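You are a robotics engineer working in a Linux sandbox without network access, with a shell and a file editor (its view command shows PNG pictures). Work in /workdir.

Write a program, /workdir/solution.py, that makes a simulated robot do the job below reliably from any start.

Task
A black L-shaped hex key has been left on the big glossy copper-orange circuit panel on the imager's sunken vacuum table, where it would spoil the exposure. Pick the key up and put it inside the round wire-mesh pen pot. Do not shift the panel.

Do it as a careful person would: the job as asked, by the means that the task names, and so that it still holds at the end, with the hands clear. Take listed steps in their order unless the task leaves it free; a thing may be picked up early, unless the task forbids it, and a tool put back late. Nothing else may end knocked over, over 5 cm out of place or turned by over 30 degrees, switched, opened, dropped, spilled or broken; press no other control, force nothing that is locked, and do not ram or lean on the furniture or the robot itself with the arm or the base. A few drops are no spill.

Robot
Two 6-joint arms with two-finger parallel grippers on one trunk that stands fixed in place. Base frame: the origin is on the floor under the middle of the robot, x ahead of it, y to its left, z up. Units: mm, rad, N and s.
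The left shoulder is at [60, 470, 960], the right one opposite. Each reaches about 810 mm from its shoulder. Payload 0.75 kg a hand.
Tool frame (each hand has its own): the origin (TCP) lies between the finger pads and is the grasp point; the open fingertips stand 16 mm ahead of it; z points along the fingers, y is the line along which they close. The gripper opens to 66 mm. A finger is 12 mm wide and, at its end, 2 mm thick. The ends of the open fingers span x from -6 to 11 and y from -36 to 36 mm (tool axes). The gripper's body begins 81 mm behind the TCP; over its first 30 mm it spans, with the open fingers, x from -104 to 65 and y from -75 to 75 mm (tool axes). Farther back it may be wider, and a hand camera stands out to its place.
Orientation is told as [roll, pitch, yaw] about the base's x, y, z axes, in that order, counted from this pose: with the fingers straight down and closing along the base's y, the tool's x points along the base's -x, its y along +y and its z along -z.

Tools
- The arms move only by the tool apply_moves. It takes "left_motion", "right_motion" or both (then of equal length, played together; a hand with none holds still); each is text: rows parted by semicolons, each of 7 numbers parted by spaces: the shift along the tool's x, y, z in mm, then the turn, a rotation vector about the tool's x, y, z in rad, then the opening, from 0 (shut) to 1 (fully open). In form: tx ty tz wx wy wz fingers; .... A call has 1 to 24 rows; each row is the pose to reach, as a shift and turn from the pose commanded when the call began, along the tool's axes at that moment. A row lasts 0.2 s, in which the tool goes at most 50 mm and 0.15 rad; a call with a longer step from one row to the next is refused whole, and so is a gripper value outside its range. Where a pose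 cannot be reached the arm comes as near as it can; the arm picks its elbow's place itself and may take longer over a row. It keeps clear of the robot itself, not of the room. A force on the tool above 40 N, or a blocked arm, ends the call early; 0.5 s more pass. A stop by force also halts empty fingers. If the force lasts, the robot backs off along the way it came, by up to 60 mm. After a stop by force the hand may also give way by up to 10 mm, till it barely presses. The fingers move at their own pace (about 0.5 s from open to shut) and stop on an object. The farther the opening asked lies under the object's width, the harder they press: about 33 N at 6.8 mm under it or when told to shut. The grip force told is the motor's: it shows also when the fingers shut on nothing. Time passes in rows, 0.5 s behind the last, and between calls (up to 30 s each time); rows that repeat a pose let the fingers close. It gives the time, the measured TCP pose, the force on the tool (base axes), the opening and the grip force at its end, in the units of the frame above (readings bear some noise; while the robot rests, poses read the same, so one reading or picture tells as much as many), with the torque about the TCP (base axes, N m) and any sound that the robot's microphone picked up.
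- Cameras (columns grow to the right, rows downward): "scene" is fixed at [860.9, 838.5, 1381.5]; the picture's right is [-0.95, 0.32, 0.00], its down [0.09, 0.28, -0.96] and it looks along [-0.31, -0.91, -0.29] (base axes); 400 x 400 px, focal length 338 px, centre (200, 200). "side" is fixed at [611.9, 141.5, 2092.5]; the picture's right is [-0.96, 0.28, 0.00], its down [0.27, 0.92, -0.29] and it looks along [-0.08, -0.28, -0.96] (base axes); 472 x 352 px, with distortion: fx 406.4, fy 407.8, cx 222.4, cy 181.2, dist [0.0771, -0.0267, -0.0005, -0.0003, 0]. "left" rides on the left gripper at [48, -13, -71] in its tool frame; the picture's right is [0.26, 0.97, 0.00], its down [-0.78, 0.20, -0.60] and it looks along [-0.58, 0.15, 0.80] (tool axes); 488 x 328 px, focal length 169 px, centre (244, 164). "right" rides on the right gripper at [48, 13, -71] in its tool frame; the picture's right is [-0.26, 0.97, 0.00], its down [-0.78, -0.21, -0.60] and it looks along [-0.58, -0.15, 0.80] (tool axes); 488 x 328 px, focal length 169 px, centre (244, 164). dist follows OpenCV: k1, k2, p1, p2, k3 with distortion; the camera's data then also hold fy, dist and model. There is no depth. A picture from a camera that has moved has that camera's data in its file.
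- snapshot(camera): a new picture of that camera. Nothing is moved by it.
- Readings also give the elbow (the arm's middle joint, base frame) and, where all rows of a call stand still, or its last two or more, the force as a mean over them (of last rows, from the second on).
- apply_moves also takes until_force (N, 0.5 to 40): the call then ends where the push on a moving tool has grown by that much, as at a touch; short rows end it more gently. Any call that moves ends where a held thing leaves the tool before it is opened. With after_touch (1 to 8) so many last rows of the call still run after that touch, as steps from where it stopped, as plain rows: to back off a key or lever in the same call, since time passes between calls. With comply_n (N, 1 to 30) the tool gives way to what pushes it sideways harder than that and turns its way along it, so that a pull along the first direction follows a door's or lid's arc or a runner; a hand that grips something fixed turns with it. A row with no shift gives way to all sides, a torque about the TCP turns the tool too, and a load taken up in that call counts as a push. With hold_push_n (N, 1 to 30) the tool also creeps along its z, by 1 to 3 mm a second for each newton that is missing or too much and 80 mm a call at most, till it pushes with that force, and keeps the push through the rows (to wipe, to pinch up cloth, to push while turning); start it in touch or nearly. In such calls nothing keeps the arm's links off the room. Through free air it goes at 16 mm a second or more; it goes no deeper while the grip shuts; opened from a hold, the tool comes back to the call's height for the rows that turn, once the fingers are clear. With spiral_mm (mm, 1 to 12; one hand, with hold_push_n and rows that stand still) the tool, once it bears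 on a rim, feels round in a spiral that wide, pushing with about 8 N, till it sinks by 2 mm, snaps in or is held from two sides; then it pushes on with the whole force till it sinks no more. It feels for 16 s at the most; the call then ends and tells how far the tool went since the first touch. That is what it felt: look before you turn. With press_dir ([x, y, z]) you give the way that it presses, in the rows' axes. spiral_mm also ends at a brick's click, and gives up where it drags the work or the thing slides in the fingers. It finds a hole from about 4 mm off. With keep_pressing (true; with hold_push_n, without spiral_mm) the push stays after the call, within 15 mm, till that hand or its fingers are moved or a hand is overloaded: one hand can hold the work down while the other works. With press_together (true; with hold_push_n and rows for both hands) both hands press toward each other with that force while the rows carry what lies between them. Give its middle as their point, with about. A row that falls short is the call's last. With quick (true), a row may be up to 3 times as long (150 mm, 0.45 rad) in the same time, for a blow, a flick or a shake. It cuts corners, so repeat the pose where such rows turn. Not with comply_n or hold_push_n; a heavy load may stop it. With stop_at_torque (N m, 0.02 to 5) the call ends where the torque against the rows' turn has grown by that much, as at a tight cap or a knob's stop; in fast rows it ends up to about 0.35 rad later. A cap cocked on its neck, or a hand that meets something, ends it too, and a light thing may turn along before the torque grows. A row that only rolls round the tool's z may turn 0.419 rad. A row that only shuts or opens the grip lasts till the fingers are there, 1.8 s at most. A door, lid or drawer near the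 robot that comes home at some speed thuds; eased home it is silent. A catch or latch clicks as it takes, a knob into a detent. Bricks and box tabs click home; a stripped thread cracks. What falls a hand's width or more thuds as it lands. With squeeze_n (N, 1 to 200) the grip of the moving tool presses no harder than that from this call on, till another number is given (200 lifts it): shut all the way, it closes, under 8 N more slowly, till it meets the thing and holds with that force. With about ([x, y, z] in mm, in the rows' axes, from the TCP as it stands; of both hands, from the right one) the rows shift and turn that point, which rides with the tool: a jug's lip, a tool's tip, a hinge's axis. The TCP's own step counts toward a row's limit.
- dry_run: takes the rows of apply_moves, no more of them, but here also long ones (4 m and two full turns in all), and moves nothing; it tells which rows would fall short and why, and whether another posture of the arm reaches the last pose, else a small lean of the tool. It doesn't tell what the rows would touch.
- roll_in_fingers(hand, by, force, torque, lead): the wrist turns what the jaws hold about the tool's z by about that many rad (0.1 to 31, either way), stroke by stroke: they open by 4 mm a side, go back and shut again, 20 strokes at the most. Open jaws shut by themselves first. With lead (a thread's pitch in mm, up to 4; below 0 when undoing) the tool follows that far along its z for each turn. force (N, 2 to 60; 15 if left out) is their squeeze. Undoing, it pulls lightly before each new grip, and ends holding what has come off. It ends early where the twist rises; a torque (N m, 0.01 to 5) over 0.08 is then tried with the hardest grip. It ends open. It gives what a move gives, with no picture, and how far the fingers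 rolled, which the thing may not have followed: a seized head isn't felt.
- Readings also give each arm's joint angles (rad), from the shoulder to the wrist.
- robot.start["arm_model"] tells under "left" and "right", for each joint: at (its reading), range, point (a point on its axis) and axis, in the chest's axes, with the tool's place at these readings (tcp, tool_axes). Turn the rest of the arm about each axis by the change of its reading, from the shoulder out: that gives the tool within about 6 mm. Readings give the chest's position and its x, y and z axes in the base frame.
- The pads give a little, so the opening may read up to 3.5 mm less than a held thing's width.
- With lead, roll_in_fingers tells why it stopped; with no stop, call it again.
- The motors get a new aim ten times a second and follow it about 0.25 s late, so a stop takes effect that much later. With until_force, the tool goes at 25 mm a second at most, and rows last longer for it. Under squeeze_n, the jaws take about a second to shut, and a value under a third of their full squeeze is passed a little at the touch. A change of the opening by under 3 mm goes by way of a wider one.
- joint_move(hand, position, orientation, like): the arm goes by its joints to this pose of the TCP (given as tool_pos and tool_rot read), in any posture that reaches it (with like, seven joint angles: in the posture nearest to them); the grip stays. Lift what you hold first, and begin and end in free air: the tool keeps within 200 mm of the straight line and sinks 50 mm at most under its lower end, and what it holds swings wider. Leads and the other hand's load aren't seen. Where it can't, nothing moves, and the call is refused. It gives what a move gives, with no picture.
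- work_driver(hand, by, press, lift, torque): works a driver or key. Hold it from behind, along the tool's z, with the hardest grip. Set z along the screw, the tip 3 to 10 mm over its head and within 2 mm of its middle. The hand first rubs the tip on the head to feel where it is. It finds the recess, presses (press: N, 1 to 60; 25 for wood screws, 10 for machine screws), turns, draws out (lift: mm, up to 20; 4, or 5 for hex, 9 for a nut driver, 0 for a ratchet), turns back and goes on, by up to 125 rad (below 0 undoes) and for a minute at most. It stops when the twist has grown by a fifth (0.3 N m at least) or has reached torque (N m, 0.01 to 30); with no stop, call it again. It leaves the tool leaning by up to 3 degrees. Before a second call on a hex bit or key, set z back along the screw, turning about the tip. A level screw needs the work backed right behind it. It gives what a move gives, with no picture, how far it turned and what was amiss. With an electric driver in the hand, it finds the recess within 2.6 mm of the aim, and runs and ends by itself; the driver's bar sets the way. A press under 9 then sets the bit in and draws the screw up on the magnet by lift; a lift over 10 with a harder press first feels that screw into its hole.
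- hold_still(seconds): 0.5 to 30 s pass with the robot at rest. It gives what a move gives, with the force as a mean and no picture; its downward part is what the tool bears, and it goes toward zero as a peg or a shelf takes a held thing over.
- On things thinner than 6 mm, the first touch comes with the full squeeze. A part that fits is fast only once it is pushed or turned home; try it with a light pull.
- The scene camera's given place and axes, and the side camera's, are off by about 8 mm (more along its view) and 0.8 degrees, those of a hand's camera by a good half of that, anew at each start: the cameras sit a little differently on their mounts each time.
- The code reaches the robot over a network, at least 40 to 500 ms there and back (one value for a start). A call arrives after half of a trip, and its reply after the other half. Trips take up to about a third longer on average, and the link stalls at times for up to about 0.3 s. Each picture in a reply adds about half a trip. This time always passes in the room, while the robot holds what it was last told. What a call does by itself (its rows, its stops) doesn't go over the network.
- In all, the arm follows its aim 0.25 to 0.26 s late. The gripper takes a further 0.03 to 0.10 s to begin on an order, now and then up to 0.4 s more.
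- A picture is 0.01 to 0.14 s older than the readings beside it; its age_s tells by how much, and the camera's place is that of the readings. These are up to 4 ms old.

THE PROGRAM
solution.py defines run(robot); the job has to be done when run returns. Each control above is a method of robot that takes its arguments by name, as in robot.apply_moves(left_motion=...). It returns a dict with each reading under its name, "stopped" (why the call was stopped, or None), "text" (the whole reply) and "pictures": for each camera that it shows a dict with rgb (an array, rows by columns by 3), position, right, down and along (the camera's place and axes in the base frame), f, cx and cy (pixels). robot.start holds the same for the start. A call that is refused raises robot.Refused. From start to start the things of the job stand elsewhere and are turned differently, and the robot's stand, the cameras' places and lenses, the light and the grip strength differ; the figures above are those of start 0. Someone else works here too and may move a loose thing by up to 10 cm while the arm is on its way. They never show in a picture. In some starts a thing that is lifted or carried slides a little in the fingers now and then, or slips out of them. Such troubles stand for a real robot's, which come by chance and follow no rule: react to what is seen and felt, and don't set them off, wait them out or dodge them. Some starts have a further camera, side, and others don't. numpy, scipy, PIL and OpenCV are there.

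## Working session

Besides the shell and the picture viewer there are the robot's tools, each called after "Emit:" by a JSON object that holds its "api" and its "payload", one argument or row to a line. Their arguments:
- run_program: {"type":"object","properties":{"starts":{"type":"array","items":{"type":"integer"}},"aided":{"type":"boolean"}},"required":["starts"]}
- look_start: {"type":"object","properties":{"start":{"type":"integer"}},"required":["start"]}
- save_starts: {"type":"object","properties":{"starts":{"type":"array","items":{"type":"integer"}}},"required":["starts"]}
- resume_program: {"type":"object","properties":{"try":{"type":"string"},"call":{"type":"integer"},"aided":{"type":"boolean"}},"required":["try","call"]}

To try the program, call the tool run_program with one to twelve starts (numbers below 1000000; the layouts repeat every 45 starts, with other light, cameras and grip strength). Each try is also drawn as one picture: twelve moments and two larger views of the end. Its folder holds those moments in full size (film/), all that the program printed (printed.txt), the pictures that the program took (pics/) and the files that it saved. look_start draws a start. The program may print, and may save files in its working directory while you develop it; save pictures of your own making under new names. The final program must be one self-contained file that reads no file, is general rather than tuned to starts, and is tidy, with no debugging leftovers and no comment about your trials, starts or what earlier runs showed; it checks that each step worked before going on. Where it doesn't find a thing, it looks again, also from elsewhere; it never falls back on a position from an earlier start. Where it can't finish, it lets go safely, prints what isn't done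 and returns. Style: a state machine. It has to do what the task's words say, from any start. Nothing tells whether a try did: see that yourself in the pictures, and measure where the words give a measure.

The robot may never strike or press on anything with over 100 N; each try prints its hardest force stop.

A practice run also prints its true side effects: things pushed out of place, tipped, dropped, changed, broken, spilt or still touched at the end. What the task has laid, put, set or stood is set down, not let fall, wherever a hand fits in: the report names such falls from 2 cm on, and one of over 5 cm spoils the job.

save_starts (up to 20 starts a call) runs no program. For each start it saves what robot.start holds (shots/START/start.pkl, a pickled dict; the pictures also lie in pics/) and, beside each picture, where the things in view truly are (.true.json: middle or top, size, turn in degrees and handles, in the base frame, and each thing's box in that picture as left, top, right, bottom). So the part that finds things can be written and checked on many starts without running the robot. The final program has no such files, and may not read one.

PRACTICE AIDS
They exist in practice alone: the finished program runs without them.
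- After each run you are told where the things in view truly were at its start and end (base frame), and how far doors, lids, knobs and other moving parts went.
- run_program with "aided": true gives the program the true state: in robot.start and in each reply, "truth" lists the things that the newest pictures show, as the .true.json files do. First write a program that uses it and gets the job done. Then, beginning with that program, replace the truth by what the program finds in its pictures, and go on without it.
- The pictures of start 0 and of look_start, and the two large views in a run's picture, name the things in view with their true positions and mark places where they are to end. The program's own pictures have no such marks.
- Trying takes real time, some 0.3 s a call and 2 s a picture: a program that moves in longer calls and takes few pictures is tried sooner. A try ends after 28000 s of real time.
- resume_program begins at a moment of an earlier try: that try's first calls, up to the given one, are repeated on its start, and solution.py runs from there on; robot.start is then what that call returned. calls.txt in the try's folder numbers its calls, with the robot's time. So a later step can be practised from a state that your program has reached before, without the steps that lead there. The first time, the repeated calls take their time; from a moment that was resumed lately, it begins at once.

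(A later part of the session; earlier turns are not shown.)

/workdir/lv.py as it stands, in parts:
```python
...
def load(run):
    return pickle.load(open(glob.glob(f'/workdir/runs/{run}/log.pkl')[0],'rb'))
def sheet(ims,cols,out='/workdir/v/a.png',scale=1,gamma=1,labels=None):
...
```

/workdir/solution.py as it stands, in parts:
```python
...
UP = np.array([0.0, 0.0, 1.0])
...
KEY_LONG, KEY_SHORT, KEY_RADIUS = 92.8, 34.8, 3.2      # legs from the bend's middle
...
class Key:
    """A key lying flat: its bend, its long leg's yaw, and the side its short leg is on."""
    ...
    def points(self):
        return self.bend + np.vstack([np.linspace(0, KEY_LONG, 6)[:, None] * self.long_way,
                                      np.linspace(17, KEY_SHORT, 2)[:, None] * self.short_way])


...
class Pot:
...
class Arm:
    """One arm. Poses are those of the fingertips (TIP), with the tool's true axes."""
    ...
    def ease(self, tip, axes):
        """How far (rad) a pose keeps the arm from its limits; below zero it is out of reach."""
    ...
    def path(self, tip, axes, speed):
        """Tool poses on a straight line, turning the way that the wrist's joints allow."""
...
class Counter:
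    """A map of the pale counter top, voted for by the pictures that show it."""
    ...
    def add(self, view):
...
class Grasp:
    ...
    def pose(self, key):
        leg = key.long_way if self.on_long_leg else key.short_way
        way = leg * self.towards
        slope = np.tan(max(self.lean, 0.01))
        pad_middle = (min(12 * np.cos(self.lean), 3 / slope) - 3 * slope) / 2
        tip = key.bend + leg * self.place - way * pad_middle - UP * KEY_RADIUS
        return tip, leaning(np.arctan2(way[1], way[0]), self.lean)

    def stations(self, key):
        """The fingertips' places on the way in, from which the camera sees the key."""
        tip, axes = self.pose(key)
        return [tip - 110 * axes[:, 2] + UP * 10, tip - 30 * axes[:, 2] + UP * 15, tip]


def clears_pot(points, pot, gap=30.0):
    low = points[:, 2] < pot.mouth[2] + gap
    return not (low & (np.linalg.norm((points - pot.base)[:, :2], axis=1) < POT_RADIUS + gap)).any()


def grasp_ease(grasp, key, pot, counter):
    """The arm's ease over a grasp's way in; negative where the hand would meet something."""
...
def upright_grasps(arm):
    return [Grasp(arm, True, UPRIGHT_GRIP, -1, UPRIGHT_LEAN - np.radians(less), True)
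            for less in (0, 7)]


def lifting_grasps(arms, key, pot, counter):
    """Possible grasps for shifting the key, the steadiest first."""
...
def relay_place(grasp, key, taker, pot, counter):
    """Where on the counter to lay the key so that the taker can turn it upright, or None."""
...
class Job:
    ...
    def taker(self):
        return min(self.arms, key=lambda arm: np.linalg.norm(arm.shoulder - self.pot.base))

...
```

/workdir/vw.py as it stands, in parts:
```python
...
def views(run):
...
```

```bash
cd /workdir && cat src/p2_arm.py src/p3_plan.py
```

```text
# ---------------------------------------------------------------------------- the arms

FINGERS_DOWN = np.diag([-1.0, 1.0, -1.0])
EMPTY_WIDTH = 1.5


def leaning(azimuth, lean):
    """Tool axes with the fingers leaning towards an azimuth and the camera underneath."""
    return turn(UP * azimuth) @ turn([0, -lean, 0]) @ FINGERS_DOWN


class Blocked(Exception):
    """A move could not be made as planned."""


class Slipped(Exception):
    """The key has left the fingers."""


class Arm:
    """One arm. Poses are those of the fingertips (TIP), with the tool's true axes."""

    def __init__(self, robot, name):
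        self.robot, self.name = robot, name
        self.sign = 1 if name == "left" else -1
        start = self.reading = robot.start
        model = start["arm_model"][name]
        points = np.array(model["point"])
        self.shoulder = start["chest position"] + points[1] @ np.array(start["chest axes"])
        self.links = np.linalg.norm(np.diff([*points[[1, 3, 5]], model["tcp"]], axis=0), axis=1)
        self.tilt = np.eye(3)           # true axes = tilt @ axes as read
        self.aim_tcp, self.aim_axes = self.read_pose()
        self.opening = 1.0
        self.holding = False
        self.mount = None               # the camera's true place in tool axes
        camera = View(start["pictures"][name])
        self.drawn_mount = (camera.position - self.aim_tcp) @ self.aim_axes
        self.camera_axes = self.aim_axes.T @ camera.axes

    def read_pose(self):
        axes = Rotation.from_euler("xyz", self.reading[self.name + "_tool_rot"]).as_matrix()
        return np.array(self.reading[self.name + "_tool_pos"], float), axes @ FINGERS_DOWN

    @property
    def tip(self):
        tcp, axes = self.read_pose()
        return tcp + axes @ TIP

    @property
    def axes(self):
        return self.tilt @ self.read_pose()[1]

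    @property
    def aim(self):
        return self.aim_tcp + self.aim_axes @ TIP

    @property
    def width(self):
        return self.reading[self.name + "_width"]

    def joints(self, tcp, axes):
        """Base yaw, upper arm and forearm pitch and the three wrist angles, or None."""
        upper, fore, hand = self.links
        wrist = tcp - hand * axes[:, 2] - self.shoulder
        span = np.linalg.norm(wrist)
        if not 200 < span < upper + fore - 1:
            return None
        yaw = np.arctan2(wrist[1], wrist[0])
        pitch = np.arctan2(np.hypot(*wrist[:2]), wrist[2])
        lift = pitch - np.arccos((span ** 2 + upper ** 2 - fore ** 2) / (2 * span * upper))
        dip = pitch + np.arccos((span ** 2 + fore ** 2 - upper ** 2) / (2 * span * fore))
        m = (turn(UP * yaw) @ turn([0, dip, 0])).T @ axes
        return np.array([yaw, lift, dip, np.arctan2(m[1, 2], m[0, 2]),
                         np.arccos(np.clip(m[2, 2], -1, 1)), np.arctan2(m[2, 1], -m[2, 0])])

    def ease(self, tip, axes):
        """How far (rad) a pose keeps the arm from its limits; below zero it is out of reach."""
        read = self.tilt.T @ axes
        q = self.joints(tip - read @ TIP, read)
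        if q is None:
            return -1.0
        return min(q[2] - q[1] - 0.4, 1.38 - q[1], 2.2 - abs(q[3]), q[4] - 0.2, 2.15 - q[4],
                   2.95 - abs(q[5]))

    def path(self, tip, axes, speed):
        """Tool poses on a straight line, turning the way that the wrist's joints allow."""
        axes = self.tilt.T @ axes
        tcp = tip - axes @ TIP
        q0, q1 = self.joints(self.aim_tcp, self.aim_axes), self.joints(tcp, axes)
        if q1 is None:
            raise Blocked("the pose is out of the %s arm's reach" % self.name)
        share = np.linspace(0, 1, 41)[:, None]
        if q0 is None or np.abs(q1 - q0).max() < 0.3:
            turns = self.aim_axes @ turn(share * rotvec(self.aim_axes.T @ axes))
        else:
            q = q0 + share * (q1 - q0)
            turns = (Rotation.from_euler("ZY", q[:, [0, 2]])
                     * Rotation.from_euler("ZYZ", q[:, 3:])).as_matrix()
        swing = np.linalg.norm(rotvec(turns[:-1].transpose(0, 2, 1) @ turns[1:]), axis=1).max() * 40
        count = int(np.ceil(max(np.linalg.norm(tcp - self.aim_tcp) / speed,
                                swing / min(0.1, speed / 150), 1)))
        steps = np.ones(count) if count < 3 else np.r_[0.5, np.ones(count - 1), 0.5]
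        shares = np.cumsum(steps) / steps.sum()
        blend = Slerp(share[:, 0], Rotation.from_matrix(turns))
        return [(self.aim + s * (tip - self.aim) - m @ TIP, m)
                for s, m in zip(shares, blend(shares.clip(0, 1)).as_matrix())]

    def play(self, poses, **options):
        for first in range(0, len(poses), 24):
            batch = poses[first:first + 24]
            rows = [np.r_[(tcp - self.aim_tcp) @ self.aim_axes, rotvec(self.aim_axes.T @ axes),
                          self.opening] for tcp, axes in batch]
            motion = "; ".join(" ".join("%.5f" % v for v in row) for row in rows)
            self.reading = self.robot.apply_moves(**{self.name + "_motion": motion}, **options)
            self.aim_tcp, self.aim_axes = batch[-1]
            stopped = self.reading["stopped"] or ""
            if stopped:
                self.aim_tcp, self.aim_axes = self.read_pose()
            if self.holding and (self.width < EMPTY_WIDTH or "left the tool" in stopped):
                self.holding = False
                raise Slipped
            if "left the tool" in stopped:
                return self.play(poses[-1:], **options) if len(poses) < 4 else self.move(
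                    poses[-1][0] + poses[-1][1] @ TIP, self.tilt @ poses[-1][1], 20)
            if stopped:
                raise Blocked(stopped)

    def move(self, tip, axes=None, speed=30.0):
        """Moves the aim, by speed mm a row. The soft arm comes to rest near it."""
        axes = self.tilt @ self.aim_axes if axes is None else axes
        self.play(self.path(np.array(tip, float), axes, speed))

    def set_opening(self, width, **options):
        self.opening = width / FULL_WIDTH
        self.play([(self.aim_tcp, self.aim_axes)] * 3, **options)

    def view_from(self, picture, yaw):
        """A view of the hand's camera, placed by its true mount and the room's edges."""
        view = View(picture)
        read = self.read_pose()[1]
        mount = self.drawn_mount if self.mount is None else self.mount
        view.position, view.axes = mount, self.camera_axes
        for side in (-1, 1):
            for solid in (FINGER, CARRIAGE):
                view.hide((solid + [0, max(self.width, 0) / 2, 0]) * [1, side, 1])
        view.axes = self.tilt @ read @ self.camera_axes
        change = tilt_error(view, yaw, 0.132, 0.05)
        self.tilt, view.axes = change @ self.tilt, change @ view.axes
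        view.position = self.tip + self.axes @ (mount - TIP)
        return view


# ---------------------------------------------------------------------------- planning

GRASP_WIDTH, RELEASE_WIDTH = 34.0, 13.0
UPRIGHT_LEAN = np.radians(45)       # of the hand that will turn the key upright
UPRIGHT_GRIP = KEY_LONG - 17        # where it holds the long leg, from the bend
CARRY_Z = COUNTER_Z + 30
SAFE_Z = COUNTER_Z + POT_HEIGHT + 90
MIN_EASE = 0.1


def fingers(width):
    """Points along the fingers' edges, in tool axes."""
    edges = np.linspace(FINGER[:4], FINGER[4:], 23).reshape(-1, 3) + [0, width / 2, 0]
    return np.vstack([edges, edges * [1, -1, 1]])


HAND = np.vstack([BODY, fingers(GRASP_WIDTH)[::9]]) - TIP


class Counter:
    """A map of the pale counter top, voted for by the pictures that show it."""
    CELL = 5.0

    def __init__(self):
        self.ground = ground_grid(WORKSPACE, self.CELL, COUNTER_Z)
        self.pale, self.seen = np.zeros((2,) + self.ground.shape[:2])
        self.inland = self.offshore = self.pale

    def add(self, view):
        green = sample(view.green, view.project(self.ground))
        ray = view.position - self.ground
        seen = np.isfinite(green) & (unit(ray)[..., 2] > 0.4)
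        if seen.sum() < 50:
            return
        weight = seen * (300 / np.linalg.norm(ray, axis=-1))
        self.pale += weight * (green > 0.8 * max(np.percentile(green[seen], 90), 190))
        self.seen += weight
        top = (self.pale > 0.6 * self.seen).astype(np.uint8)
        top = cv2.morphologyEx(top, cv2.MORPH_CLOSE, np.ones((3, 3), np.uint8))
        top = cv2.morphologyEx(top, cv2.MORPH_OPEN, np.ones((9, 9), np.uint8))
        top = cv2.morphologyEx(top, cv2.MORPH_CLOSE, np.ones((7, 7), np.uint8))
        self.inland = distance_transform_edt(np.pad(top, 1))[1:-1, 1:-1] * self.CELL
        self.offshore = distance_transform_edt(1 - top) * self.CELL

    def margin(self, points):
        """How far points lie inside the counter's edges; negative off the counter."""
        index = np.round((points[..., :2] - self.ground[0, 0, :2]) / self.CELL).astype(int)
        i, j = np.moveaxis(index.clip(0, np.array(self.inland.shape) - 1), -1, 0)
        return self.inland[i, j] - self.offshore[i, j]


@dataclass
class Grasp:
    """A pinch across one leg, with the fingers leaning along that leg."""
    arm: Arm
    on_long_leg: bool
    place: float        # along the leg, from the bend
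    towards: int        # 1: the fingers point at the leg's free end; -1: at the bend
    lean: float
    upright: bool = False

    def pose(self, key):
        leg = key.long_way if self.on_long_leg else key.short_way
        way = leg * self.towards
        slope = np.tan(max(self.lean, 0.01))
        pad_middle = (min(12 * np.cos(self.lean), 3 / slope) - 3 * slope) / 2
        tip = key.bend + leg * self.place - way * pad_middle - UP * KEY_RADIUS
        return tip, leaning(np.arctan2(way[1], way[0]), self.lean)

    def stations(self, key):
        """The fingertips' places on the way in, from which the camera sees the key."""
        tip, axes = self.pose(key)
        return [tip - 110 * axes[:, 2] + UP * 10, tip - 30 * axes[:, 2] + UP * 15, tip]


def clears_pot(points, pot, gap=30.0):
    low = points[:, 2] < pot.mouth[2] + gap
    return not (low & (np.linalg.norm((points - pot.base)[:, :2], axis=1) < POT_RADIUS + gap)).any()


def grasp_ease(grasp, key, pot, counter):
    """The arm's ease over a grasp's way in; negative where the hand would meet something."""
    axes = grasp.pose(key)[1]
    stations = grasp.stations(key)
    ease = min(grasp.arm.ease(tip, axes) for tip in stations + [stations[-1] + UP * 60])
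    if ease < 0 or not all(clears_pot(tip + HAND @ axes.T, pot) for tip in stations):
        return -1.0
    body = stations[-1] + (BODY - TIP) @ axes.T
    if ((body[:, 2] < COUNTER_Z + 10) & (counter.margin(body) > -15)).any():
        return -1.0
    return ease


def upright_grasps(arm):
    return [Grasp(arm, True, UPRIGHT_GRIP, -1, UPRIGHT_LEAN - np.radians(less), True)
            for less in (0, 7)]


def lifting_grasps(arms, key, pot, counter):
    """Possible grasps for shifting the key, the steadiest first."""
    ranked = []
    for arm in arms:
        for on_long_leg, place in ((True, 32.0), (False, 20.0)):
            for towards in (1, -1):
                for lean in np.radians(np.arange(10, 53, 3)):
                    grasp = Grasp(arm, on_long_leg, place, towards, lean)
                    ease = grasp_ease(grasp, key, pot, counter)
                    if ease > 0:
                        ranked.append((3 * min(ease, 0.25) - lean + 0.1 * on_long_leg, grasp))
    return [grasp for _, grasp in sorted(ranked, key=lambda pair: -pair[0])]


def relay_place(grasp, key, taker, pot, counter):
    """Where on the counter to lay the key so that the taker can turn it upright, or None."""
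    spots = counter.ground[::2, ::2].reshape(-1, 3)
    spots = spots[(counter.margin(spots) > 25)
                  & (np.linalg.norm(spots - grasp.arm.shoulder, axis=1) < 760)
                  & (np.linalg.norm(spots - taker.shoulder, axis=1) < 760)]
    options = []
    for swing in np.radians(np.arange(-180, 180, 15)):
        shape = Key(UP * KEY_RADIUS, key.yaw + swing, key.side)
        margin = counter.margin(spots[:, None] + shape.points()).min(1)
        travel = np.linalg.norm(spots + shape.middle - key.middle, axis=1)
        worth = np.minimum(margin, 45) - 0.04 * travel - 4 * abs(swing)
        options += [(w, spot, shape) for w, spot, m in zip(worth, spots, margin) if m > 22]
    start, start_axes = grasp.pose(key)
    for _, spot, shape in sorted(options, key=lambda option: -option[0]):
        laid = replace(shape, bend=spot + shape.bend)
        tip, axes = grasp.pose(laid)
        if min(grasp.arm.ease(tip + UP * rise, axes) for rise in (0, 60)) < MIN_EASE:
            continue
        if not clears_pot(laid.points(), pot, 45):
            continue
        if not all(grasp_ease(upright_grasps(taker)[0], replace(laid, yaw=laid.yaw + slack),
                              pot, counter) > MIN_EASE + 0.05 for slack in (-0.15, 0.15)):
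            continue
        load = np.vstack([HAND, (key.points() - start) @ start_axes])
        way = [start + share * (tip - start) + (turn(UP * share * (laid.yaw - key.yaw))
               @ start_axes @ load.T).T for share in np.linspace(0.1, 1, 10)]
        if all(clears_pot(points, pot) for points in way + [way[-1] - 80 * axes[:, 2]]):
            return laid
    return None


def stand_offset(axes, load):
    """The fingertips' offset from the pot's base with the key centred on its floor,
    and the room that then remains to the wall."""
    key, hand = load @ axes.T, (fingers(RELEASE_WIDTH) - TIP) @ axes.T
    height = POT_FLOOR + KEY_RADIUS - key[:, 2].min()
    inside = hand[hand[:, 2] + height < POT_HEIGHT + 4]
    rounded = (key[:, None] + KEY_RADIUS * heading(np.arange(8) * np.pi / 4)).reshape(-1, 3)
    (x, y), radius = cv2.minEnclosingCircle(np.vstack([rounded, inside])[:, :2].astype(np.float32))
    return np.array([-x, -y, height]), POT_RADIUS - 1.5 - radius


def standing_axes(arm, load, pot):
    """The hand's axes for standing the held key in the pot, or None."""
    best, best_worth = None, -np.inf
    now = arm.joints(arm.aim_tcp, arm.aim_axes)
    for lean in np.radians(np.arange(15, 61, 5)):
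        for roll in np.radians([-12, -6, 0, 6, 12]):
            shape = turn([roll, 0, 0]) @ leaning(0, -lean)
            offset, room = stand_offset(shape, load)
            for azimuth in np.radians(np.arange(0, 360, 10)):
                spin = turn(UP * azimuth)
                axes, tip = spin @ shape, pot.base + spin @ offset
                above = tip + UP * (POT_HEIGHT + 35)
                ease = min(arm.ease(p, axes) for p in (tip, above, above + spin[:, 0] * 55))
                if ease > 0 and room > 0:
                    twist = abs(arm.joints(tip - axes @ TIP, axes)[5] - now[5])
                    worth = room + 40 * min(ease, 0.25) - 0.7 * twist
                    if worth > best_worth:
                        best, best_worth = axes, worth
    return best


def viewing_pose(arm, point, distance, swing=0.0):
    """A pose from which the point lies in the part of the picture that the fingers leave free."""
    away = point - arm.shoulder
    for lean in np.radians(np.arange(5, 56, 5)):
        axes = leaning(np.arctan2(away[1], away[0]) + swing, lean)
        tip = point - axes @ (distance * unit(np.array([-0.2, 0, 1])) + arm.drawn_mount - TIP)
        if arm.ease(tip, axes) > 0.2:
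            return tip, axes
    return None
```

```bash
cd /workdir && cat src/p4_job.py src/dev.py; cat vw.py say.py; ls runs
```

```text
# ---------------------------------------------------------------------------- the job

KEY_SEEN, POT_SEEN = 0.4, 0.3


class GiveUp(Exception):
    """The job cannot be finished."""


class Job:
    """The state machine. Each state does one step, checks it and returns the next state."""

    def __init__(self, robot):
        self.robot = robot
        self.arms = [Arm(robot, name) for name in HANDS]
        self.yaw = room_yaw(View(robot.start["pictures"]["scene"]))
        self.counter = Counter()
        self.key = self.pot = self.grasp = self.load = None

    def say(self, *a):
        self.robot.note('say', ' '.join(str(np.round(x, 2)) if isinstance(x, (float, np.ndarray, np.floating)) else str(x) for x in a))

    def look(self, arm):
        picture = self.robot.snapshot(camera=arm.name)["pictures"][arm.name]
        view = arm.view_from(picture, self.yaw)
        self.robot.note('view', arm.name, view.position, view.axes, arm.tip, arm.width, arm.mount, arm.tilt)
        return view

    def travel(self, arm, tip, axes):
        """Takes an empty hand to a pose, over everything that stands on the station."""
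        for other in self.arms:
            if other is not arm:
                self.park(other)
        self.fly(arm, tip, axes)

    def fly(self, arm, tip, axes):
        tip = np.array(tip, float)
        if arm.aim[2] < SAFE_Z - 1:
            self.withdraw(arm)
        over = self.raised(arm, tip, axes)
        arm.move(over, axes, 40)
        if tip[2] < SAFE_Z:
            arm.move(tip, axes, 25)

    @staticmethod
    def raised(arm, tip, axes):
        """The place at a safe height over the tip, or as near to that as the arm reaches."""
        over = np.r_[tip[:2], max(tip[2], SAFE_Z)]
        inward = unit((arm.shoulder - tip) * [1, 1, 0])
        for back in range(0, 200, 10):
            if arm.ease(over + inward * back, axes) > MIN_EASE:
                return over + inward * back
        return over

    def withdraw(self, arm):
        arm.move(self.raised(arm, arm.aim, arm.tilt @ arm.aim_axes), None, 30)

    def park(self, arm):
        home = arm.shoulder + [240, 0, 200]
        if np.linalg.norm(arm.aim - home) > 40:
            self.fly(arm, home, leaning(0, 0))

    def settle(self, arm, tip, axes, speed=15.0, slack=2.0, rounds=3):
        """Moves until the fingertips themselves, not only their aim, are over the place."""
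        arm.move(tip, axes, speed)
        for _ in range(rounds):
            miss = (tip - arm.tip) * [1, 1, 0]
            if np.linalg.norm(miss) < slack:
                break
            arm.move(arm.aim + miss.clip(-8, 8), None, 10)

    def rise(self, arm, z, speed=12.0):
        """Raises the fingertips to a height; the arm hangs well under a rising aim."""
        for extra in (15, 3, 3, 3):
            if arm.tip[2] < z - 4:
                arm.move(arm.aim + UP * (z - arm.tip[2] + extra), None, speed)

    def touch_down(self, arm, tip, doubt):
        """Lowers the hand until it is held up, then takes the weight off. Gives the height."""
        drift = (arm.aim - arm.tip).clip(-4, 4) * [1, 1, 0]
        arm.move(tip + drift + UP * 7, None, 8)
        for _ in range(int(doubt + 25) // 2):
            before = arm.tip
            miss = ((tip - before) * [0.5, 0.5, 0]).clip(-1.5, 1.5) * (before[2] > tip[2] + 3)
            arm.move(arm.aim + miss - UP * 2.5, None, 5)
            lag = arm.tip[2] - arm.aim[2]
            self.say('  touch', arm.tip - tip, 'lag', lag, 'F', arm.reading[arm.name + '_contact_force'])
            if before[2] - arm.tip[2] < 0.7 and lag > (4 if arm.tip[2] < tip[2] + 4 else 10):
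                arm.move(arm.aim + UP * lag * 0.9, None, 5)
                return arm.tip[2]
            if arm.tip[2] < tip[2] - doubt:
                break
        raise Blocked("nothing bears the hand where a surface should be")

    # ---- states

    def survey(self):
        for arm in self.arms:
            views = []
            for x, z, lean in ((380, 1140, 0), (480, 1120, 18)):
                self.travel(arm, [x, arm.sign * 190, z], leaning(0, np.radians(lean)))
                views.append((arm.reading, self.robot.snapshot(camera=arm.name)["pictures"][arm.name]))
            stack = [self.robot.start["pictures"][arm.name]] + [p for _, p in views]
            view = View(dict(stack[0], rgb=np.max([p["rgb"] for p in stack], 0)))
            view.position, view.axes = arm.drawn_mount, arm.camera_axes
            arm.mount = mount_from_fingertips(view)
            self.say('mount', arm.name, arm.mount)
            for arm.reading, picture in views:
                view = arm.view_from(picture, self.yaw)
                self.robot.note('sview', arm.name, view.position, view.axes, arm.tip, arm.width, arm.mount, arm.tilt, picture)
                self.counter.add(view)
            if arm.name == 'left':
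                self.find_pot()
        return self.find_key

    @property
    def taker(self):
        return min(self.arms, key=lambda arm: np.linalg.norm(arm.shoulder - self.pot.base))

    def find_pot(self):
        hint = np.array(self.robot.truth('pen pot')['centre']) - UP * 49
        arm = self.arms[0]
        self.travel(arm, *viewing_pose(arm, hint + UP * 50, 260))
        view = self.look(arm)
        self.pot = search_pot(view, box_around(hint, 40), 1)[0]
        self.say('pot', self.pot.base - hint, self.pot.score)

    def find_key(self):
        self.robot.snapshot(camera='scene')
        t = self.robot.truth('large hex key')
        hint = np.array(t['centre'])
        arm = min(self.arms, key=lambda arm: np.linalg.norm(arm.shoulder - hint))
        self.travel(arm, *viewing_pose(arm, hint, 220))
        view = self.look(arm)
        keys = search_key(view, hint[2] - 3, box_around(hint, 90), 2)
        self.key = keys[0]
        self.say('key', self.key.bend, self.key.yaw, self.key.side, [round(k.score, 2) for k in keys])
        return self.choose_grasp

    def choose_grasp(self):
        if self.key.bend[2] > (PANEL_Z + COUNTER_Z) / 2 + KEY_RADIUS:
            for self.grasp in upright_grasps(self.taker):
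                if grasp_ease(self.grasp, self.key, self.pot, self.counter) > 0:
                    return self.approach
        for self.grasp in lifting_grasps(self.arms, self.key, self.pot, self.counter)[:12]:
            if relay_place(self.grasp, self.key, self.taker, self.pot, self.counter):
                return self.approach
        raise GiveUp("no hand can take the key where it lies")

    def approach(self):
        grasp, arm = self.grasp, self.grasp.arm
        self.say('grasp', arm.name, grasp.on_long_leg, grasp.towards, np.degrees(grasp.lean), grasp.upright)
        arm.opening = GRASP_WIDTH / FULL_WIDTH
        self.travel(arm, grasp.stations(self.key)[0], grasp.pose(self.key)[1])
        for station in (0, 1, 1):
            if station:
                self.settle(arm, grasp.stations(self.key)[station], grasp.pose(self.key)[1], rounds=1)
            key = fit_key(self.look(arm), self.key, *((8, 6) if station == 0 else (3, 4)))
            self.say('fit', key.bend, key.yaw, key.score)
            self.robot.note('key', key.bend, key.yaw, key.side, key.score)
            if key.score < KEY_SEEN - 0.1:
                return self.find_key
            self.key = key
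        return self.pinch

    def pinch(self):
        grasp, arm = self.grasp, self.grasp.arm
        tip, axes = grasp.pose(self.key)
        self.settle(arm, np.r_[tip[:2], arm.aim[2] - 8], axes, 10, rounds=1)
        self.touch_down(arm, tip, 12)
        key = fit_key(self.look(arm), self.key, 2, 2)
        self.robot.note('key', key.bend, key.yaw, key.side, key.score)
        self.say('at touch', arm.tip - tip, 'key', key.bend - self.key.bend, key.score, np.degrees(rotvec(arm.axes @ axes.T)))
        arm.set_opening(0)
        self.say('width', arm.width, arm.reading[arm.name + '_finger_force'])
        if arm.width < 1.5:
            arm.set_opening(GRASP_WIDTH)
            self.rise(arm, CARRY_Z)
            return self.find_key
        tip, axes = grasp.pose(self.key)
        self.load = (self.key.points() - tip) @ axes
        arm.holding = True
        self.rise(arm, CARRY_Z, 8)
        self.look(arm)
        self.say('lifted', arm.tip, arm.width, self.robot.truth('large hex key'))
        return self.carry_to_pot if grasp.upright else self.lay_down

    def lay_down(self):
        grasp, arm = self.grasp, self.grasp.arm
        laid = relay_place(grasp, self.key, self.taker, self.pot, self.counter)
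        tip, axes = grasp.pose(laid)
        self.say('relay', laid.bend, np.degrees(laid.yaw), self.counter.margin(laid.points()).min())
        arm.move(np.r_[tip[:2], arm.aim[2]], axes, 15)
        self.look(arm)
        arm.move(arm.aim, axes, 15)
        self.touch_down(arm, tip, 14)
        arm.holding = False
        arm.set_opening(RELEASE_WIDTH + 7)
        self.rise(arm, CARRY_Z)
        self.key = laid
        arm.move(grasp.stations(laid)[0], None, 20)
        key = fit_key(self.look(arm), laid, 6, 5)
        self.robot.note('key', key.bend, key.yaw, key.side, key.score)
        self.say('laid', key.bend - laid.bend, key.yaw - laid.yaw, key.score, self.robot.truth('large hex key'))
        if key.score < KEY_SEEN:
            return self.find_key
        self.key = key
        return self.choose_grasp

    def carry_to_pot(self):
        arm = self.grasp.arm
        axes = standing_axes(arm, self.load, self.pot)
        if axes is None:
            raise GiveUp("the hand cannot reach into the pot")
        offset, room = stand_offset(axes, self.load)
        self.say('stand', offset, room, 'z', axes[:, 2])
        aside = -55 * unit(axes[:, 0] * [1, 1, 0])
        hover = self.pot.base + offset + UP * (POT_HEIGHT + 25)
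        arm.move(self.raised(arm, np.r_[arm.aim[:2], hover[2] + 25], arm.tilt @ arm.aim_axes), None, 20)
        arm.move(hover + aside + UP * 15, axes, 15)
        self.robot.snapshot(camera='scene')
        self.say('carried', arm.tip, arm.width, self.robot.truth('large hex key'))
        for shift in (1, 0.6):
            view = self.look(arm)
            pot = fit_pot(view, self.pot.base, 8 * shift)
            self.robot.note('pot', pot.base, pot.score)
            self.say('pot', pot.base, pot.score)
            self.pot = pot
            hover = self.pot.base + offset + UP * (POT_HEIGHT + 20)
            self.settle(arm, hover + aside * (shift == 1) * 0.7, axes)
        self.look(arm)
        tip = self.pot.base + stand_offset(arm.axes, self.load)[0]
        self.settle(arm, tip + UP * (POT_HEIGHT - 25), None, 8, rounds=1)
        self.look(arm)
        self.touch_down(arm, tip, 15)
        self.look(arm)
        self.robot.snapshot(camera='scene')
        self.say('in pot', arm.tip - tip, arm.width, self.robot.truth('large hex key'))
        arm.holding = False
        arm.set_opening(RELEASE_WIDTH)
        self.rise(arm, self.pot.mouth[2] + 50, 8)
        return self.check

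    def check(self):
        arm = self.grasp.arm
        arm.opening = 1.0
        self.travel(arm, *viewing_pose(arm, self.pot.base + UP * 50, 230))
        self.look(arm)
        self.park(arm)
        return None

    def run(self):
        state = self.survey
        for _ in range(25):
            try:
                self.say('STATE', state.__name__)
                state = state()
            except Slipped:
                self.say('slipped')
                state = self.find_key
            if state is None:
                return


def run(robot):
    Job(robot).run()


import pickle as _pk
class _Spy:
    def __init__(s, robot):
        s._r = robot; s.start = robot.start; s.Refused = robot.Refused; s.log = [('start', {}, robot.start)]
    def __getattr__(s, name):
        def call(**kw):
            r = getattr(s._r, name)(**kw); s.log.append((name, kw, r)); return r
        return call
    def truth(s, name):
        for _, _, r in s.log[::-1]:
            for x in r.get('truth') or []:
                if x['name'] == name: return x
    def note(s, *a): s.log.append(('note', a, {}))
_run = run
def run(robot):
    np.set_printoptions(precision=1, suppress=True, linewidth=200)
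    spy = _Spy(robot)
    try: _run(spy)
    finally: _pk.dump(spy.log, open('log.pkl', 'wb'))
import sys; sys.path.insert(0,'src')
from p1_vision import *; from lv import *
def views(run):
    L=load(run); out=[];t=0
    for i,(n,a,r) in enumerate(L):
        t=r.get('t',t)
        if n=='snapshot':
            v=View(r['pictures'][a['camera']]); e=dict(v=v,cam=a['camera'],t=t,truth={x['name']:x for x in r.get('truth') or []},marks=[],pic=r['pictures'][a['camera']]); out.append(e)
        if n=='note' and a[0] in('view','sview'):
            if a[0]=='sview': e=[o for o in out if o['pic']['rgb'] is a[8]['rgb']][0]
            v=e['v']; e.update(tip=a[4],width=a[5],mount=a[6],tilt=a[7],kind=a[0])
            v.position=a[6] if a[6] is not None else np.array([48,13 if a[1]=='right' else -13,-70.]); s=1 if a[1]=='left' else -1
            c0=L[0][2]; R=Rotation.from_euler('xyz',c0[a[1]+'_tool_rot']).as_matrix()@np.diag([-1.,1,-1]); v.axes=R.T@View(c0['pictures'][a[1]]).axes
            for side in(-1,1):
                for solid in(FINGER,CARRIAGE): v.hide((solid+[0,max(a[5],0)/2,0])*[1,side,1])
            v.position,v.axes=a[2],a[3]
        if n=='note' and a[0] in('key','pot'): e['marks'].append(a)
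    return out
def draw(e,S=1,marks=None):
    v=e['v'];im=cv2.resize(v.rgb.astype('uint8'),None,fx=S,fy=S,interpolation=cv2.INTER_CUBIC)
    def line(X,c):
        uv=(v.project(X)+.5)*S-.5; uv=uv[np.isfinite(uv).all(1)]
        if len(uv): cv2.polylines(im,[(uv*8).clip(-1e6,1e6).astype(np.int32)],False,c,1,cv2.LINE_AA,3)
    for a in (e['marks'] if marks is None else marks):
        if a[0]=='key':
            k=Key(a[1],a[2],a[3]); line([k.bend+k.long_way*KEY_LONG,k.bend,k.bend+k.short_way*KEY_SHORT],(0,255,255))
        else:
            for h in(2,POT_HEIGHT): line(a[1]+UP*h+POT_RADIUS*heading(np.linspace(0,6.3,50)),(0,160,255))
    return im
if __name__=='__main__':
    V=views(sys.argv[1]); t0,t1=float(sys.argv[2]),float(sys.argv[3]); rows=int(sys.argv[4]) if len(sys.argv)>4 else 328
    V=[e for e in V if t0<=e['t']<=t1 and (rows>=328 or e['cam'] in HANDS)]
    sheet([draw(e)[:rows if e['cam'] in HANDS else 400] for e in V],4,labels=['%s %.0f'%(e['cam'],e['t']) for e in V])
import sys,re; from lv import load
L=load(sys.argv[1]); pat=sys.argv[2] if len(sys.argv)>2 else '.'; t=0
for n,a,r in L:
    t=r.get('t',t)
    if r.get('stopped'): print(t,'STOPPED',r['stopped'])
    if n=='note' and a[0]=='say' and re.search(pat,a[1]): print('%.0f'%t,re.sub(r"'name': 'large hex key', |'size': \[96.0, 38.0, 6.0\], |, 'box.*",'',a[1]))
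003_start0
004_start0
004_start11
004_start23
005_start0
006_start0
006_start1
006_start12
006_start6
```

```bash
cd /workdir && cat lv.py; python3 say.py 006_start6 '^(?!  touch)' ; echo; python3 say.py 006_start12 '^(?!  touch)'; echo; python3 say.py 006_start0 '^(?!  touch)'
```

```text
import pickle,sys,cv2,numpy as np,glob
def load(run):
    return pickle.load(open(glob.glob(f'/workdir/runs/{run}/log.pkl')[0],'rb'))
def sheet(ims,cols,out='/workdir/v/a.png',scale=1,gamma=1,labels=None):
    ims=[cv2.resize(i,None,fx=scale,fy=scale,interpolation=cv2.INTER_CUBIC if scale>1 else cv2.INTER_AREA) if scale!=1 else i for i in ims]
    H=max(i.shape[0] for i in ims);W=max(i.shape[1] for i in ims)
    rows=(len(ims)+cols-1)//cols
    M=np.zeros((rows*H,cols*W,3),np.uint8)
    for i,im in enumerate(ims):
        if im.ndim==2: im=np.dstack([im]*3)
        M[i//cols*H:i//cols*H+im.shape[0],i%cols*W:i%cols*W+im.shape[1]]=im
        cv2.putText(M,str(labels[i] if labels else i),(i%cols*W+3,i//cols*H+16),0,0.5,(0,255,0),2)
    M=(255*(M/255.)**gamma).astype('uint8')
    cv2.imwrite(out,M[:,:,::-1])
0 STATE survey
6 mount left [ 47.5 -10.5 -71.8]
9 pot [ 9.  -0.5 -9.9] 0.45
16 mount right [ 46.2  14.2 -70.5]
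16 STATE find_key
20 key [ 535.5 -242.8  871.5] 1.6 -1 [0.44, 0.25]
20 STATE choose_grasp
20 STATE approach
20 grasp right True 1 10.0 False
26 fit [ 531.  -244.   878.4] 1.57 0.69
29 fit [ 532.5 -243.2  877.2] 1.57 0.61
31 fit [ 531.6 -246.   878.7] 1.57 0.34
31 STATE pinch
40 at touch [-0.8  1.   1.5] key [-16.2  -0.2   4.2] 0.15 [ 0.6 -0.   0.5]
42 width 0.0 16.3
46 STATE find_key
52 key [ 470.7 -197.6  877.1] 1.6 -1 [0.36, 0.2]
52 STATE choose_grasp

0 STATE survey
7 mount left [ 56.7 -14.5 -73.7]
10 pot [-1.7  4.   5.8] 0.36
19 mount right [ 48.5  14.3 -62.3]
19 STATE find_key
24 key [ 582.5 -163.7  873.4] 1.56 -1 [0.65, 0.46]
24 STATE choose_grasp

0 STATE survey
4 mount left [ 45.8 -10.  -63.7]
6 pot [-3.7  1.4  3. ] 0.28
14 mount right [ 51.   16.2 -74.2]
14 STATE find_key
18 key [ 636.4 -176.7  869.1] 1.58 -1 [0.42, 0.19]
18 STATE choose_grasp
18 STATE approach
18 grasp right False 1 43.0 False
25 fit [ 641.2 -185.5  869.4] 1.61 0.87
29 fit [ 642.7 -186.   867.5] 1.63 0.64
30 fit [ 641.  -184.9  868.8] 1.63 0.63
30 STATE pinch
40 at touch [ 2.3 -0.8  4.2] key [ 0.6 -1.2  0.6] 0.39 [-0.4 -0.9 -0.8]
42 width 4.8 32.8
47 lifted [ 655.8 -184.9  933.6] 4.8 {'centre': [645.0, -133.0, 941.0], 'yaw': -88.0, 'tilt': 3, 'foot_top_z': [935.0, 946.0]}
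47 STATE lay
54 hold 4.8 [-10.6  52.3   7. ] -88.0 3 938.98
61 hold 4.8 [-11.   52.6   7.3] -88.0 3 942.7
68 hold 4.8 [-11.2  52.4   6.8] -88.0 2 945.21
75 hold 4.8 [-11.1  52.2   6.8] -88.0 2 947.22
75 relay [ 390.  -180.   903.2] 93.31 40.0
96 laid [-5.2  1.3 -3.3] 0.03 0.98 {'centre': [394.0, -121.0, 903.0], 'yaw': -86.0, 'tilt': 0, 'foot_top_z': [900.0, 906.0]}
96 STATE choose_grasp
96 STATE approach
96 grasp left True -1 45.0 True
109 fit [ 385.8 -175.3  901.7] 1.64 0.98
112 fit [ 375.9 -191.3  900.9] 1.59 0.1
112 STATE find_key
124 key [ 384.8 -250.7  903.1] 1.75 -1 [0.99, 0.16]
124 STATE choose_grasp
124 STATE approach
124 grasp right True 1 10.0 False
131 fit [ 383.4 -248.9  902.5] 1.75 0.96
134 fit [ 385.2 -250.   902.9] 1.76 0.87
135 fit [ 384.6 -250.1  902.9] 1.75 0.99
135 STATE pinch
145 at touch [0.5 1.1 1.7] key [ 0.7 -0.8  0.1] 0.99 [ 0.1 -0.6  0.1]
147 width 4.8 33.2
149 lifted [ 377.2 -226.   927.6] 4.7 {'centre': [391.0, -204.0, 922.0], 'yaw': -80.0, 'tilt': 9, 'foot_top_z': [911.0, 933.0]}
149 STATE lay
149 relay [ 390.  -160.   903.2] 85.18 40.0
167 laid [-2.2 -0.8 -0.8] -0.03 0.69 {'centre': [408.0, -114.0, 903.0], 'yaw': -95.0, 'tilt': 0, 'foot_top_z': [900.0, 906.0]}
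167 STATE choose_grasp
167 STATE approach
167 grasp left True -1 45.0 True
180 fit [ 390.1 -168.7  904.9] 1.49 0.99
184 fit [ 391.5 -160.2  906.5] 1.48 0.84
185 fit [ 391.5 -161.7  906.6] 1.48 0.82
185 STATE pinch
195 at touch [-0.1 -0.8  3.9] key [-0.9 -0.3  0.3] 0.68 [-0.5  0.  -0.2]
197 width 4.8 33.3
200 lifted [398.3 -84.  932. ] 4.8 {'centre': [409.0, -112.0, 927.0], 'yaw': -95.0, 'tilt': 2, 'foot_top_z': [923.0, 932.0]}
200 STATE carry_to_pot
200 stand [20.9  2.9 84.2] 12.57 z [ 0.5  0.1 -0.8]
202.7 STOPPED stopped in row 8 (left hand): the held thing left the tool; the commanded pose is now the measured one
203 slipped
203 STATE find_key
214 key [ 386.5 -142.9  902.9] 1.5 -1 [0.99, 0.31]
214 STATE choose_grasp
214 STATE approach
214 grasp left True -1 45.0 True
226 fit [ 388.7 -148.1  904.5] 1.5 0.99
229 fit [ 389.7 -143.5  905.7] 1.5 0.75
231 fit [ 389.7 -144.4  905.6] 1.49 0.83
231 STATE pinch
243 at touch [-0.2 -0.9  4.5] key [-0.3  0.4  0.7] 0.64 [-1.1 -0.5  0. ]
245 width 4.8 33.3
248 lifted [394.9 -62.4 931.5] 4.7 {'centre': [405.0, -90.0, 925.0], 'yaw': -94.0, 'tilt': 3, 'foot_top_z': [920.0, 930.0]}
248 STATE carry_to_pot
248 stand [20.9  2.9 84.2] 12.57 z [ 0.5  0.1 -0.8]
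257 carried [ 460.   202.4 1106.7] 4.7 {'centre': [455.0, 192.0, 1077.0], 'yaw': 118.0, 'tilt': 81, 'foot_top_z': [1026.0, 1128.0]}
257 pot [494.4 191.  894.1] 0.49
260 pot [494.9 190.4 891.9] 0.6
276 in pot [-1.7  2.   6.5] 4.8 {'centre': [508.0, 180.0, 954.0], 'yaw': 127.0, 'tilt': 81, 'foot_top_z': [904.0, 1004.0]}
281 STATE check
```

View /workdir/start0/pics/000_scene.png

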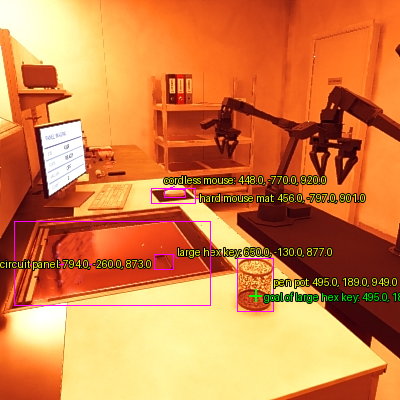

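View /workdir/start0/pics/000_side.png

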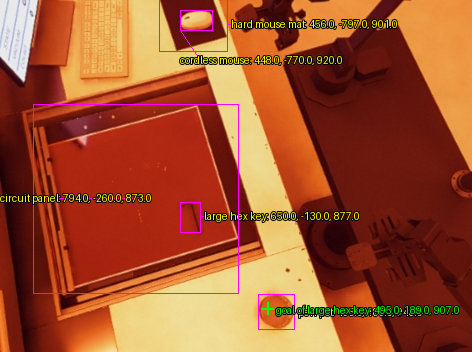

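```bash
cd /workdir && cat > d1.py <<'EOF'
import sys; sys.path.insert(0,'.')
from vw import *
import solution as S
class R: pass
ims=[]
for run,kb,ky in(('006_start6',[470.7,-197.6,877.1],1.6),('006_start12',[582.5,-163.7,873.4],1.56)):
    L=load(run); r=R(); r.start=L[0][2]
    arms=[S.Arm(r,n) for n in S.HANDS]
    V=views(run)
    C=S.Counter()
    for e in V:
        if e.get('kind')=='sview':
            v=e['v']; C.add(v); ims.append(v.rgb.astype('uint8'))
    tr={}
    for e in V: tr.update(e['truth'])
    print({k:v['centre'] for k,v in tr.items()}, [a.shoulder for a in arms])
    pot=S.Pot(np.array(tr['pen pot']['centre'])-[0,0,49.])
    key=S.Key(np.array(kb),ky,-1)
    G=S.lifting_grasps(arms,key,pot,C)
    print([(g.arm.name,g.on_long_leg,g.towards,round(np.degrees(g.lean))) for g in G[:12]])
    m=(C.inland>0).astype('uint8')*120+(C.inland>25).astype('uint8')*100+(C.seen>0).astype('uint8')*30
    ims.append(cv2.resize(m[::-1,::-1],None,fx=1.95,fy=1.95)); 
sheet(ims,5,scale=0.7)
EOF
python3 d1.py
```

```text
{'large hex key': [484.0, -151.0, 878.0], 'pen pot': [472.0, 134.0, 949.0], 'circuit panel': [692.0, -329.0, 874.0], 'cordless mouse': [398.0, -770.0, 920.0], 'hard mouse mat': [405.0, -797.0, 901.0], 'vacuum switch': [300.0, -720.0, 801.0], 'vacuum table': [713.0, -275.0, 851.0]} [array([ 60.194, 469.988, 960.1  ]), array([  60.006, -470.012,  960.1  ])]
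[('right', True, 1, 10), ('right', True, 1, 13), ('right', False, 1, 10), ('right', True, 1, 16), ('right', False, 1, 13), ('right', True, 1, 19), ('right', False, 1, 16), ('right', True, 1, 22), ('right', False, 1, 19), ('right', True, 1, 25), ('right', False, 1, 22), ('right', True, 1, 28)]
{'large hex key': [597.0, -125.0, 878.0], 'pen pot': [475.0, 125.0, 950.0], 'circuit panel': [741.0, -255.0, 874.0], 'cordless mouse': [448.0, -720.0, 920.0], 'hard mouse mat': [455.0, -747.0, 901.0], 'vacuum switch': [350.0, -670.0, 801.0], 'vacuum table': [763.0, -225.0, 851.0]} [array([ 60.294, 469.988, 960.1  ]), array([  60.106, -470.012,  960.1  ])]
[('right', False, 1, 28), ('right', False, 1, 25), ('right', False, 1, 31), ('right', False, 1, 34), ('right', False, 1, 37), ('right', True, 1, 43), ('right', False, 1, 40), ('right', True, 1, 46), ('right', True, 1, 40), ('right', False, 1, 43), ('right', False, 1, 22), ('right', True, 1, 49)]
```

View /workdir/v/a.png

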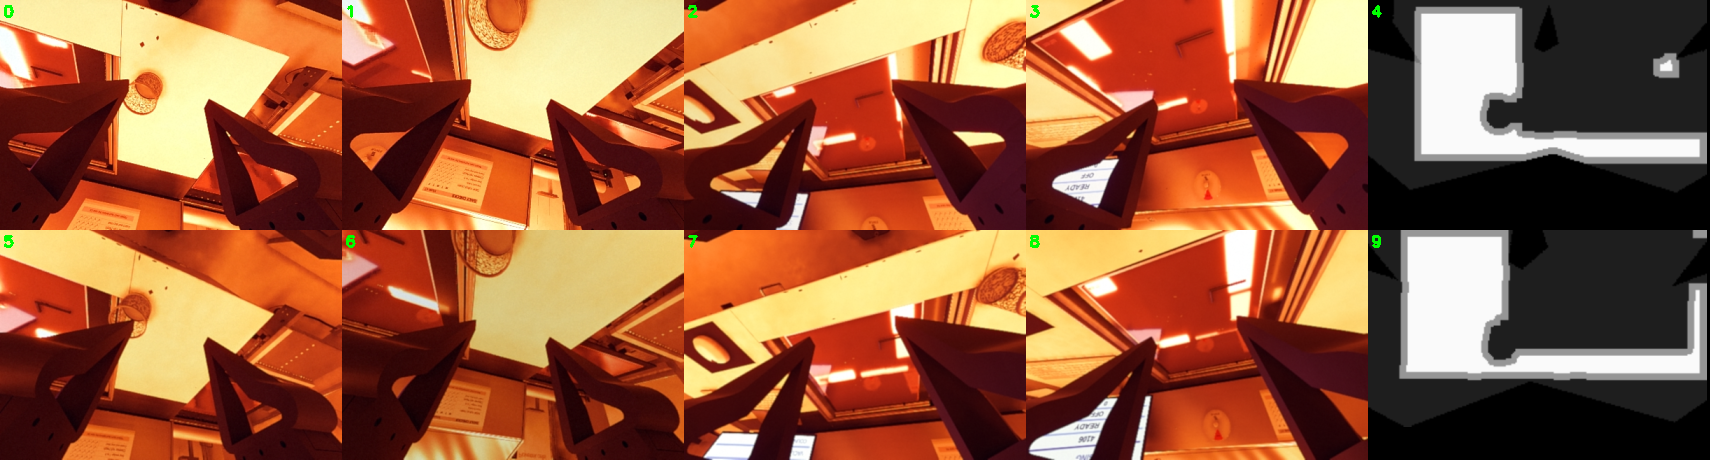

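```bash
cd /workdir && cat > d2.py <<'EOF'
import sys,time; sys.path.insert(0,'.')
from vw import *
import solution as S
from dataclasses import replace
from collections import Counter as Cn
class R: pass
for run,kb,ky in(('006_start6',[470.7,-197.6,877.1],1.6),('006_start12',[582.5,-163.7,873.4],1.56)):
    L=load(run); r=R(); r.start=L[0][2]
    arms=[S.Arm(r,n) for n in S.HANDS]
    V=views(run)
    C=S.Counter()
    for e in V:
        if e.get('kind')=='sview': C.add(e['v'])
    tr={}
    for e in V: tr.update(e['truth'])
    pot=S.Pot(np.array(tr['pen pot']['centre'])-[0,0,49.])
    key=S.Key(np.array(kb),ky,-1)
    grasp=S.lifting_grasps(arms,key,pot,C)[0]; taker=arms[0]; counter=C
    t=time.time(); print(S.relay_place(grasp,key,taker,pot,C),time.time()-t)
    spots = counter.ground[::2, ::2].reshape(-1, 3)
    spots = spots[(counter.margin(spots) > 25)& (np.linalg.norm(spots - grasp.arm.shoulder, axis=1) < 760)& (np.linalg.norm(spots - taker.shoulder, axis=1) < 760)]
    c=Cn(); ex={}
    for swing in np.radians(np.arange(-180, 180, 15)):
        shape = S.Key(UP * KEY_RADIUS, key.yaw + swing, key.side)
        margin = counter.margin(spots[:, None] + shape.points()).min(1)
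        for spot,m in zip(spots,margin):
            if m<=22: c['margin']+=1; continue
            laid = replace(shape, bend=spot + shape.bend)
            tip, axes = grasp.pose(laid)
            if min(grasp.arm.ease(tip + UP * rise, axes) for rise in (0, 60)) < S.MIN_EASE: c['giver ease']+=1; continue
            if not S.clears_pot(laid.points(), pot, 45): c['key pot']+=1; continue
            g=S.upright_grasps(taker)[0]
            e=min(taker.ease(t,g.pose(laid)[1]) for t in g.stations(laid))
            if e<0.15: c['taker ease']+=1; continue
            if S.grasp_ease(g,laid,pot,C)<0: c['taker pot']+=1; ex.setdefault('tp',[]).append((*spot[:2],round(np.degrees(laid.yaw)))); continue
            c['ok']+=1; ex.setdefault('ok',[]).append((*spot[:2],round(np.degrees(laid.yaw))))
    print(c); print({k:np.array(v)[::max(1,len(v)//12)].tolist() for k,v in ex.items()})
EOF
python3 d2.py; python3 - <<'EOF'
import json,glob
for n in range(30):
    d=json.load(open(glob.glob(f'/workdir/shots/{n}/pics/*scene.true.json')[0]))
    d=d if isinstance(d,list) else d.get('things',d)
    t={x['name']:x for x in d}
    k=t['large hex key']['centre'];p=t['pen pot']['centre']
    print(n,k,p,[p[0]-k[0],p[1]-k[1]])
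EOF
```

```text
Key(bend=array([ 350. , -210. ,  903.2]), yaw=np.float64(1.6), side=-1, score=0.0) 0.024545907974243164
Counter({'margin': 5497, 'giver ease': 814, 'taker ease': 113, 'taker pot': 40, 'ok': 16})
{'tp': [[330.0, -160.0, 62.0], [340.0, -130.0, 62.0], [330.0, -220.0, 77.0], [340.0, -150.0, 77.0], [350.0, -170.0, 77.0], [350.0, -140.0, 77.0], [350.0, -110.0, 77.0], [350.0, -10.0, 77.0], [360.0, -110.0, 77.0], [360.0, -80.0, 77.0], [350.0, -20.0, 92.0], [360.0, -130.0, 92.0], [360.0, -100.0, 92.0], [360.0, -70.0, 92.0]], 'ok': [[330.0, -210.0, 77.0], [330.0, -200.0, 77.0], [330.0, -190.0, 77.0], [330.0, -180.0, 77.0], [340.0, -210.0, 77.0], [340.0, -200.0, 77.0], [340.0, -190.0, 77.0], [340.0, -180.0, 77.0], [350.0, -200.0, 77.0], [350.0, -190.0, 77.0], [350.0, -180.0, 77.0], [340.0, -230.0, 92.0], [350.0, -230.0, 92.0], [350.0, -220.0, 92.0], [350.0, -210.0, 92.0], [350.0, -200.0, 92.0]]}
None 0.08607244491577148
Counter({'margin': 4483, 'giver ease': 236, 'taker pot': 136, 'taker ease': 123, 'key pot': 8, 'ok': 6})
{'tp': [[380.0, -70.0, 59.0], [380.0, -140.0, 74.0], [380.0, -30.0, 74.0], [390.0, -70.0, 74.0], [400.0, -90.0, 74.0], [380.0, -150.0, 89.0], [380.0, -40.0, 89.0], [390.0, -160.0, 89.0], [390.0, -50.0, 89.0], [400.0, -170.0, 89.0], [400.0, -60.0, 89.0], [400.0, -110.0, 104.0], [400.0, 0.0, 104.0]], 'ok': [[380.0, -210.0, 89.0], [390.0, -210.0, 89.0], [400.0, -200.0, 104.0], [400.0, -190.0, 104.0], [400.0, -180.0, 104.0], [400.0, -170.0, 104.0]]}
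0 [650.0, -130.0, 877.0] [495.0, 189.0, 949.0] [-155.0, 319.0]
1 [582.0, -130.0, 877.0] [440.0, 212.0, 949.0] [-142.0, 342.0]
2 [645.0, -130.0, 877.0] [444.0, 126.0, 949.0] [-201.0, 256.0]
3 [662.0, -130.0, 877.0] [494.0, 104.0, 949.0] [-168.0, 234.0]
4 [597.0, -162.0, 878.0] [572.0, 190.0, 949.0] [-25.0, 352.0]
5 [551.0, -130.0, 878.0] [508.0, 82.0, 950.0] [-43.0, 212.0]
6 [547.0, -199.0, 878.0] [472.0, 134.0, 949.0] [-75.0, 333.0]
7 [647.0, -118.0, 878.0] [631.0, 131.0, 950.0] [-16.0, 249.0]
8 [610.0, -80.0, 877.0] [548.0, 138.0, 949.0] [-62.0, 218.0]
9 [597.0, -179.0, 878.0] [520.0, 214.0, 949.0] [-77.0, 393.0]
10 [647.0, -180.0, 878.0] [629.0, 181.0, 949.0] [-18.0, 361.0]
11 [497.0, -214.0, 878.0] [340.0, 215.0, 949.0] [-157.0, 429.0]
12 [597.0, -125.0, 878.0] [475.0, 125.0, 950.0] [-122.0, 250.0]
13 [603.0, -130.0, 878.0] [575.0, 139.0, 949.0] [-28.0, 269.0]
14 [597.0, -196.0, 878.0] [447.0, 128.0, 949.0] [-150.0, 324.0]
15 [603.0, -130.0, 878.0] [552.0, 178.0, 949.0] [-51.0, 308.0]
16 [680.0, -130.0, 877.0] [575.0, 175.0, 949.0] [-105.0, 305.0]
17 [647.0, -147.0, 878.0] [478.0, 312.0, 949.0] [-169.0, 459.0]
18 [597.0, -193.0, 878.0] [415.0, 89.0, 949.0] [-182.0, 282.0]
19 [675.0, -130.0, 877.0] [412.0, 160.0, 949.0] [-263.0, 290.0]
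20 [601.0, -80.0, 878.0] [602.0, 217.0, 949.0] [1.0, 297.0]
21 [645.0, -80.0, 877.0] [450.0, 327.0, 949.0] [-195.0, 407.0]
22 [547.0, -153.0, 878.0] [348.0, 147.0, 949.0] [-199.0, 300.0]
23 [685.0, -130.0, 877.0] [506.0, 82.0, 950.0] [-179.0, 212.0]
24 [619.0, -130.0, 877.0] [380.0, 71.0, 949.0] [-239.0, 201.0]
25 [602.0, -130.0, 878.0] [444.0, 184.0, 949.0] [-158.0, 314.0]
26 [497.0, 5.0, 878.0] [479.0, 403.0, 949.0] [-18.0, 398.0]
27 [597.0, -115.0, 878.0] [526.0, 295.0, 949.0] [-71.0, 410.0]
28 [547.0, -124.0, 878.0] [387.0, 264.0, 949.0] [-160.0, 388.0]
29 [622.0, -80.0, 877.0] [441.0, 152.0, 949.0] [-181.0, 232.0]
```

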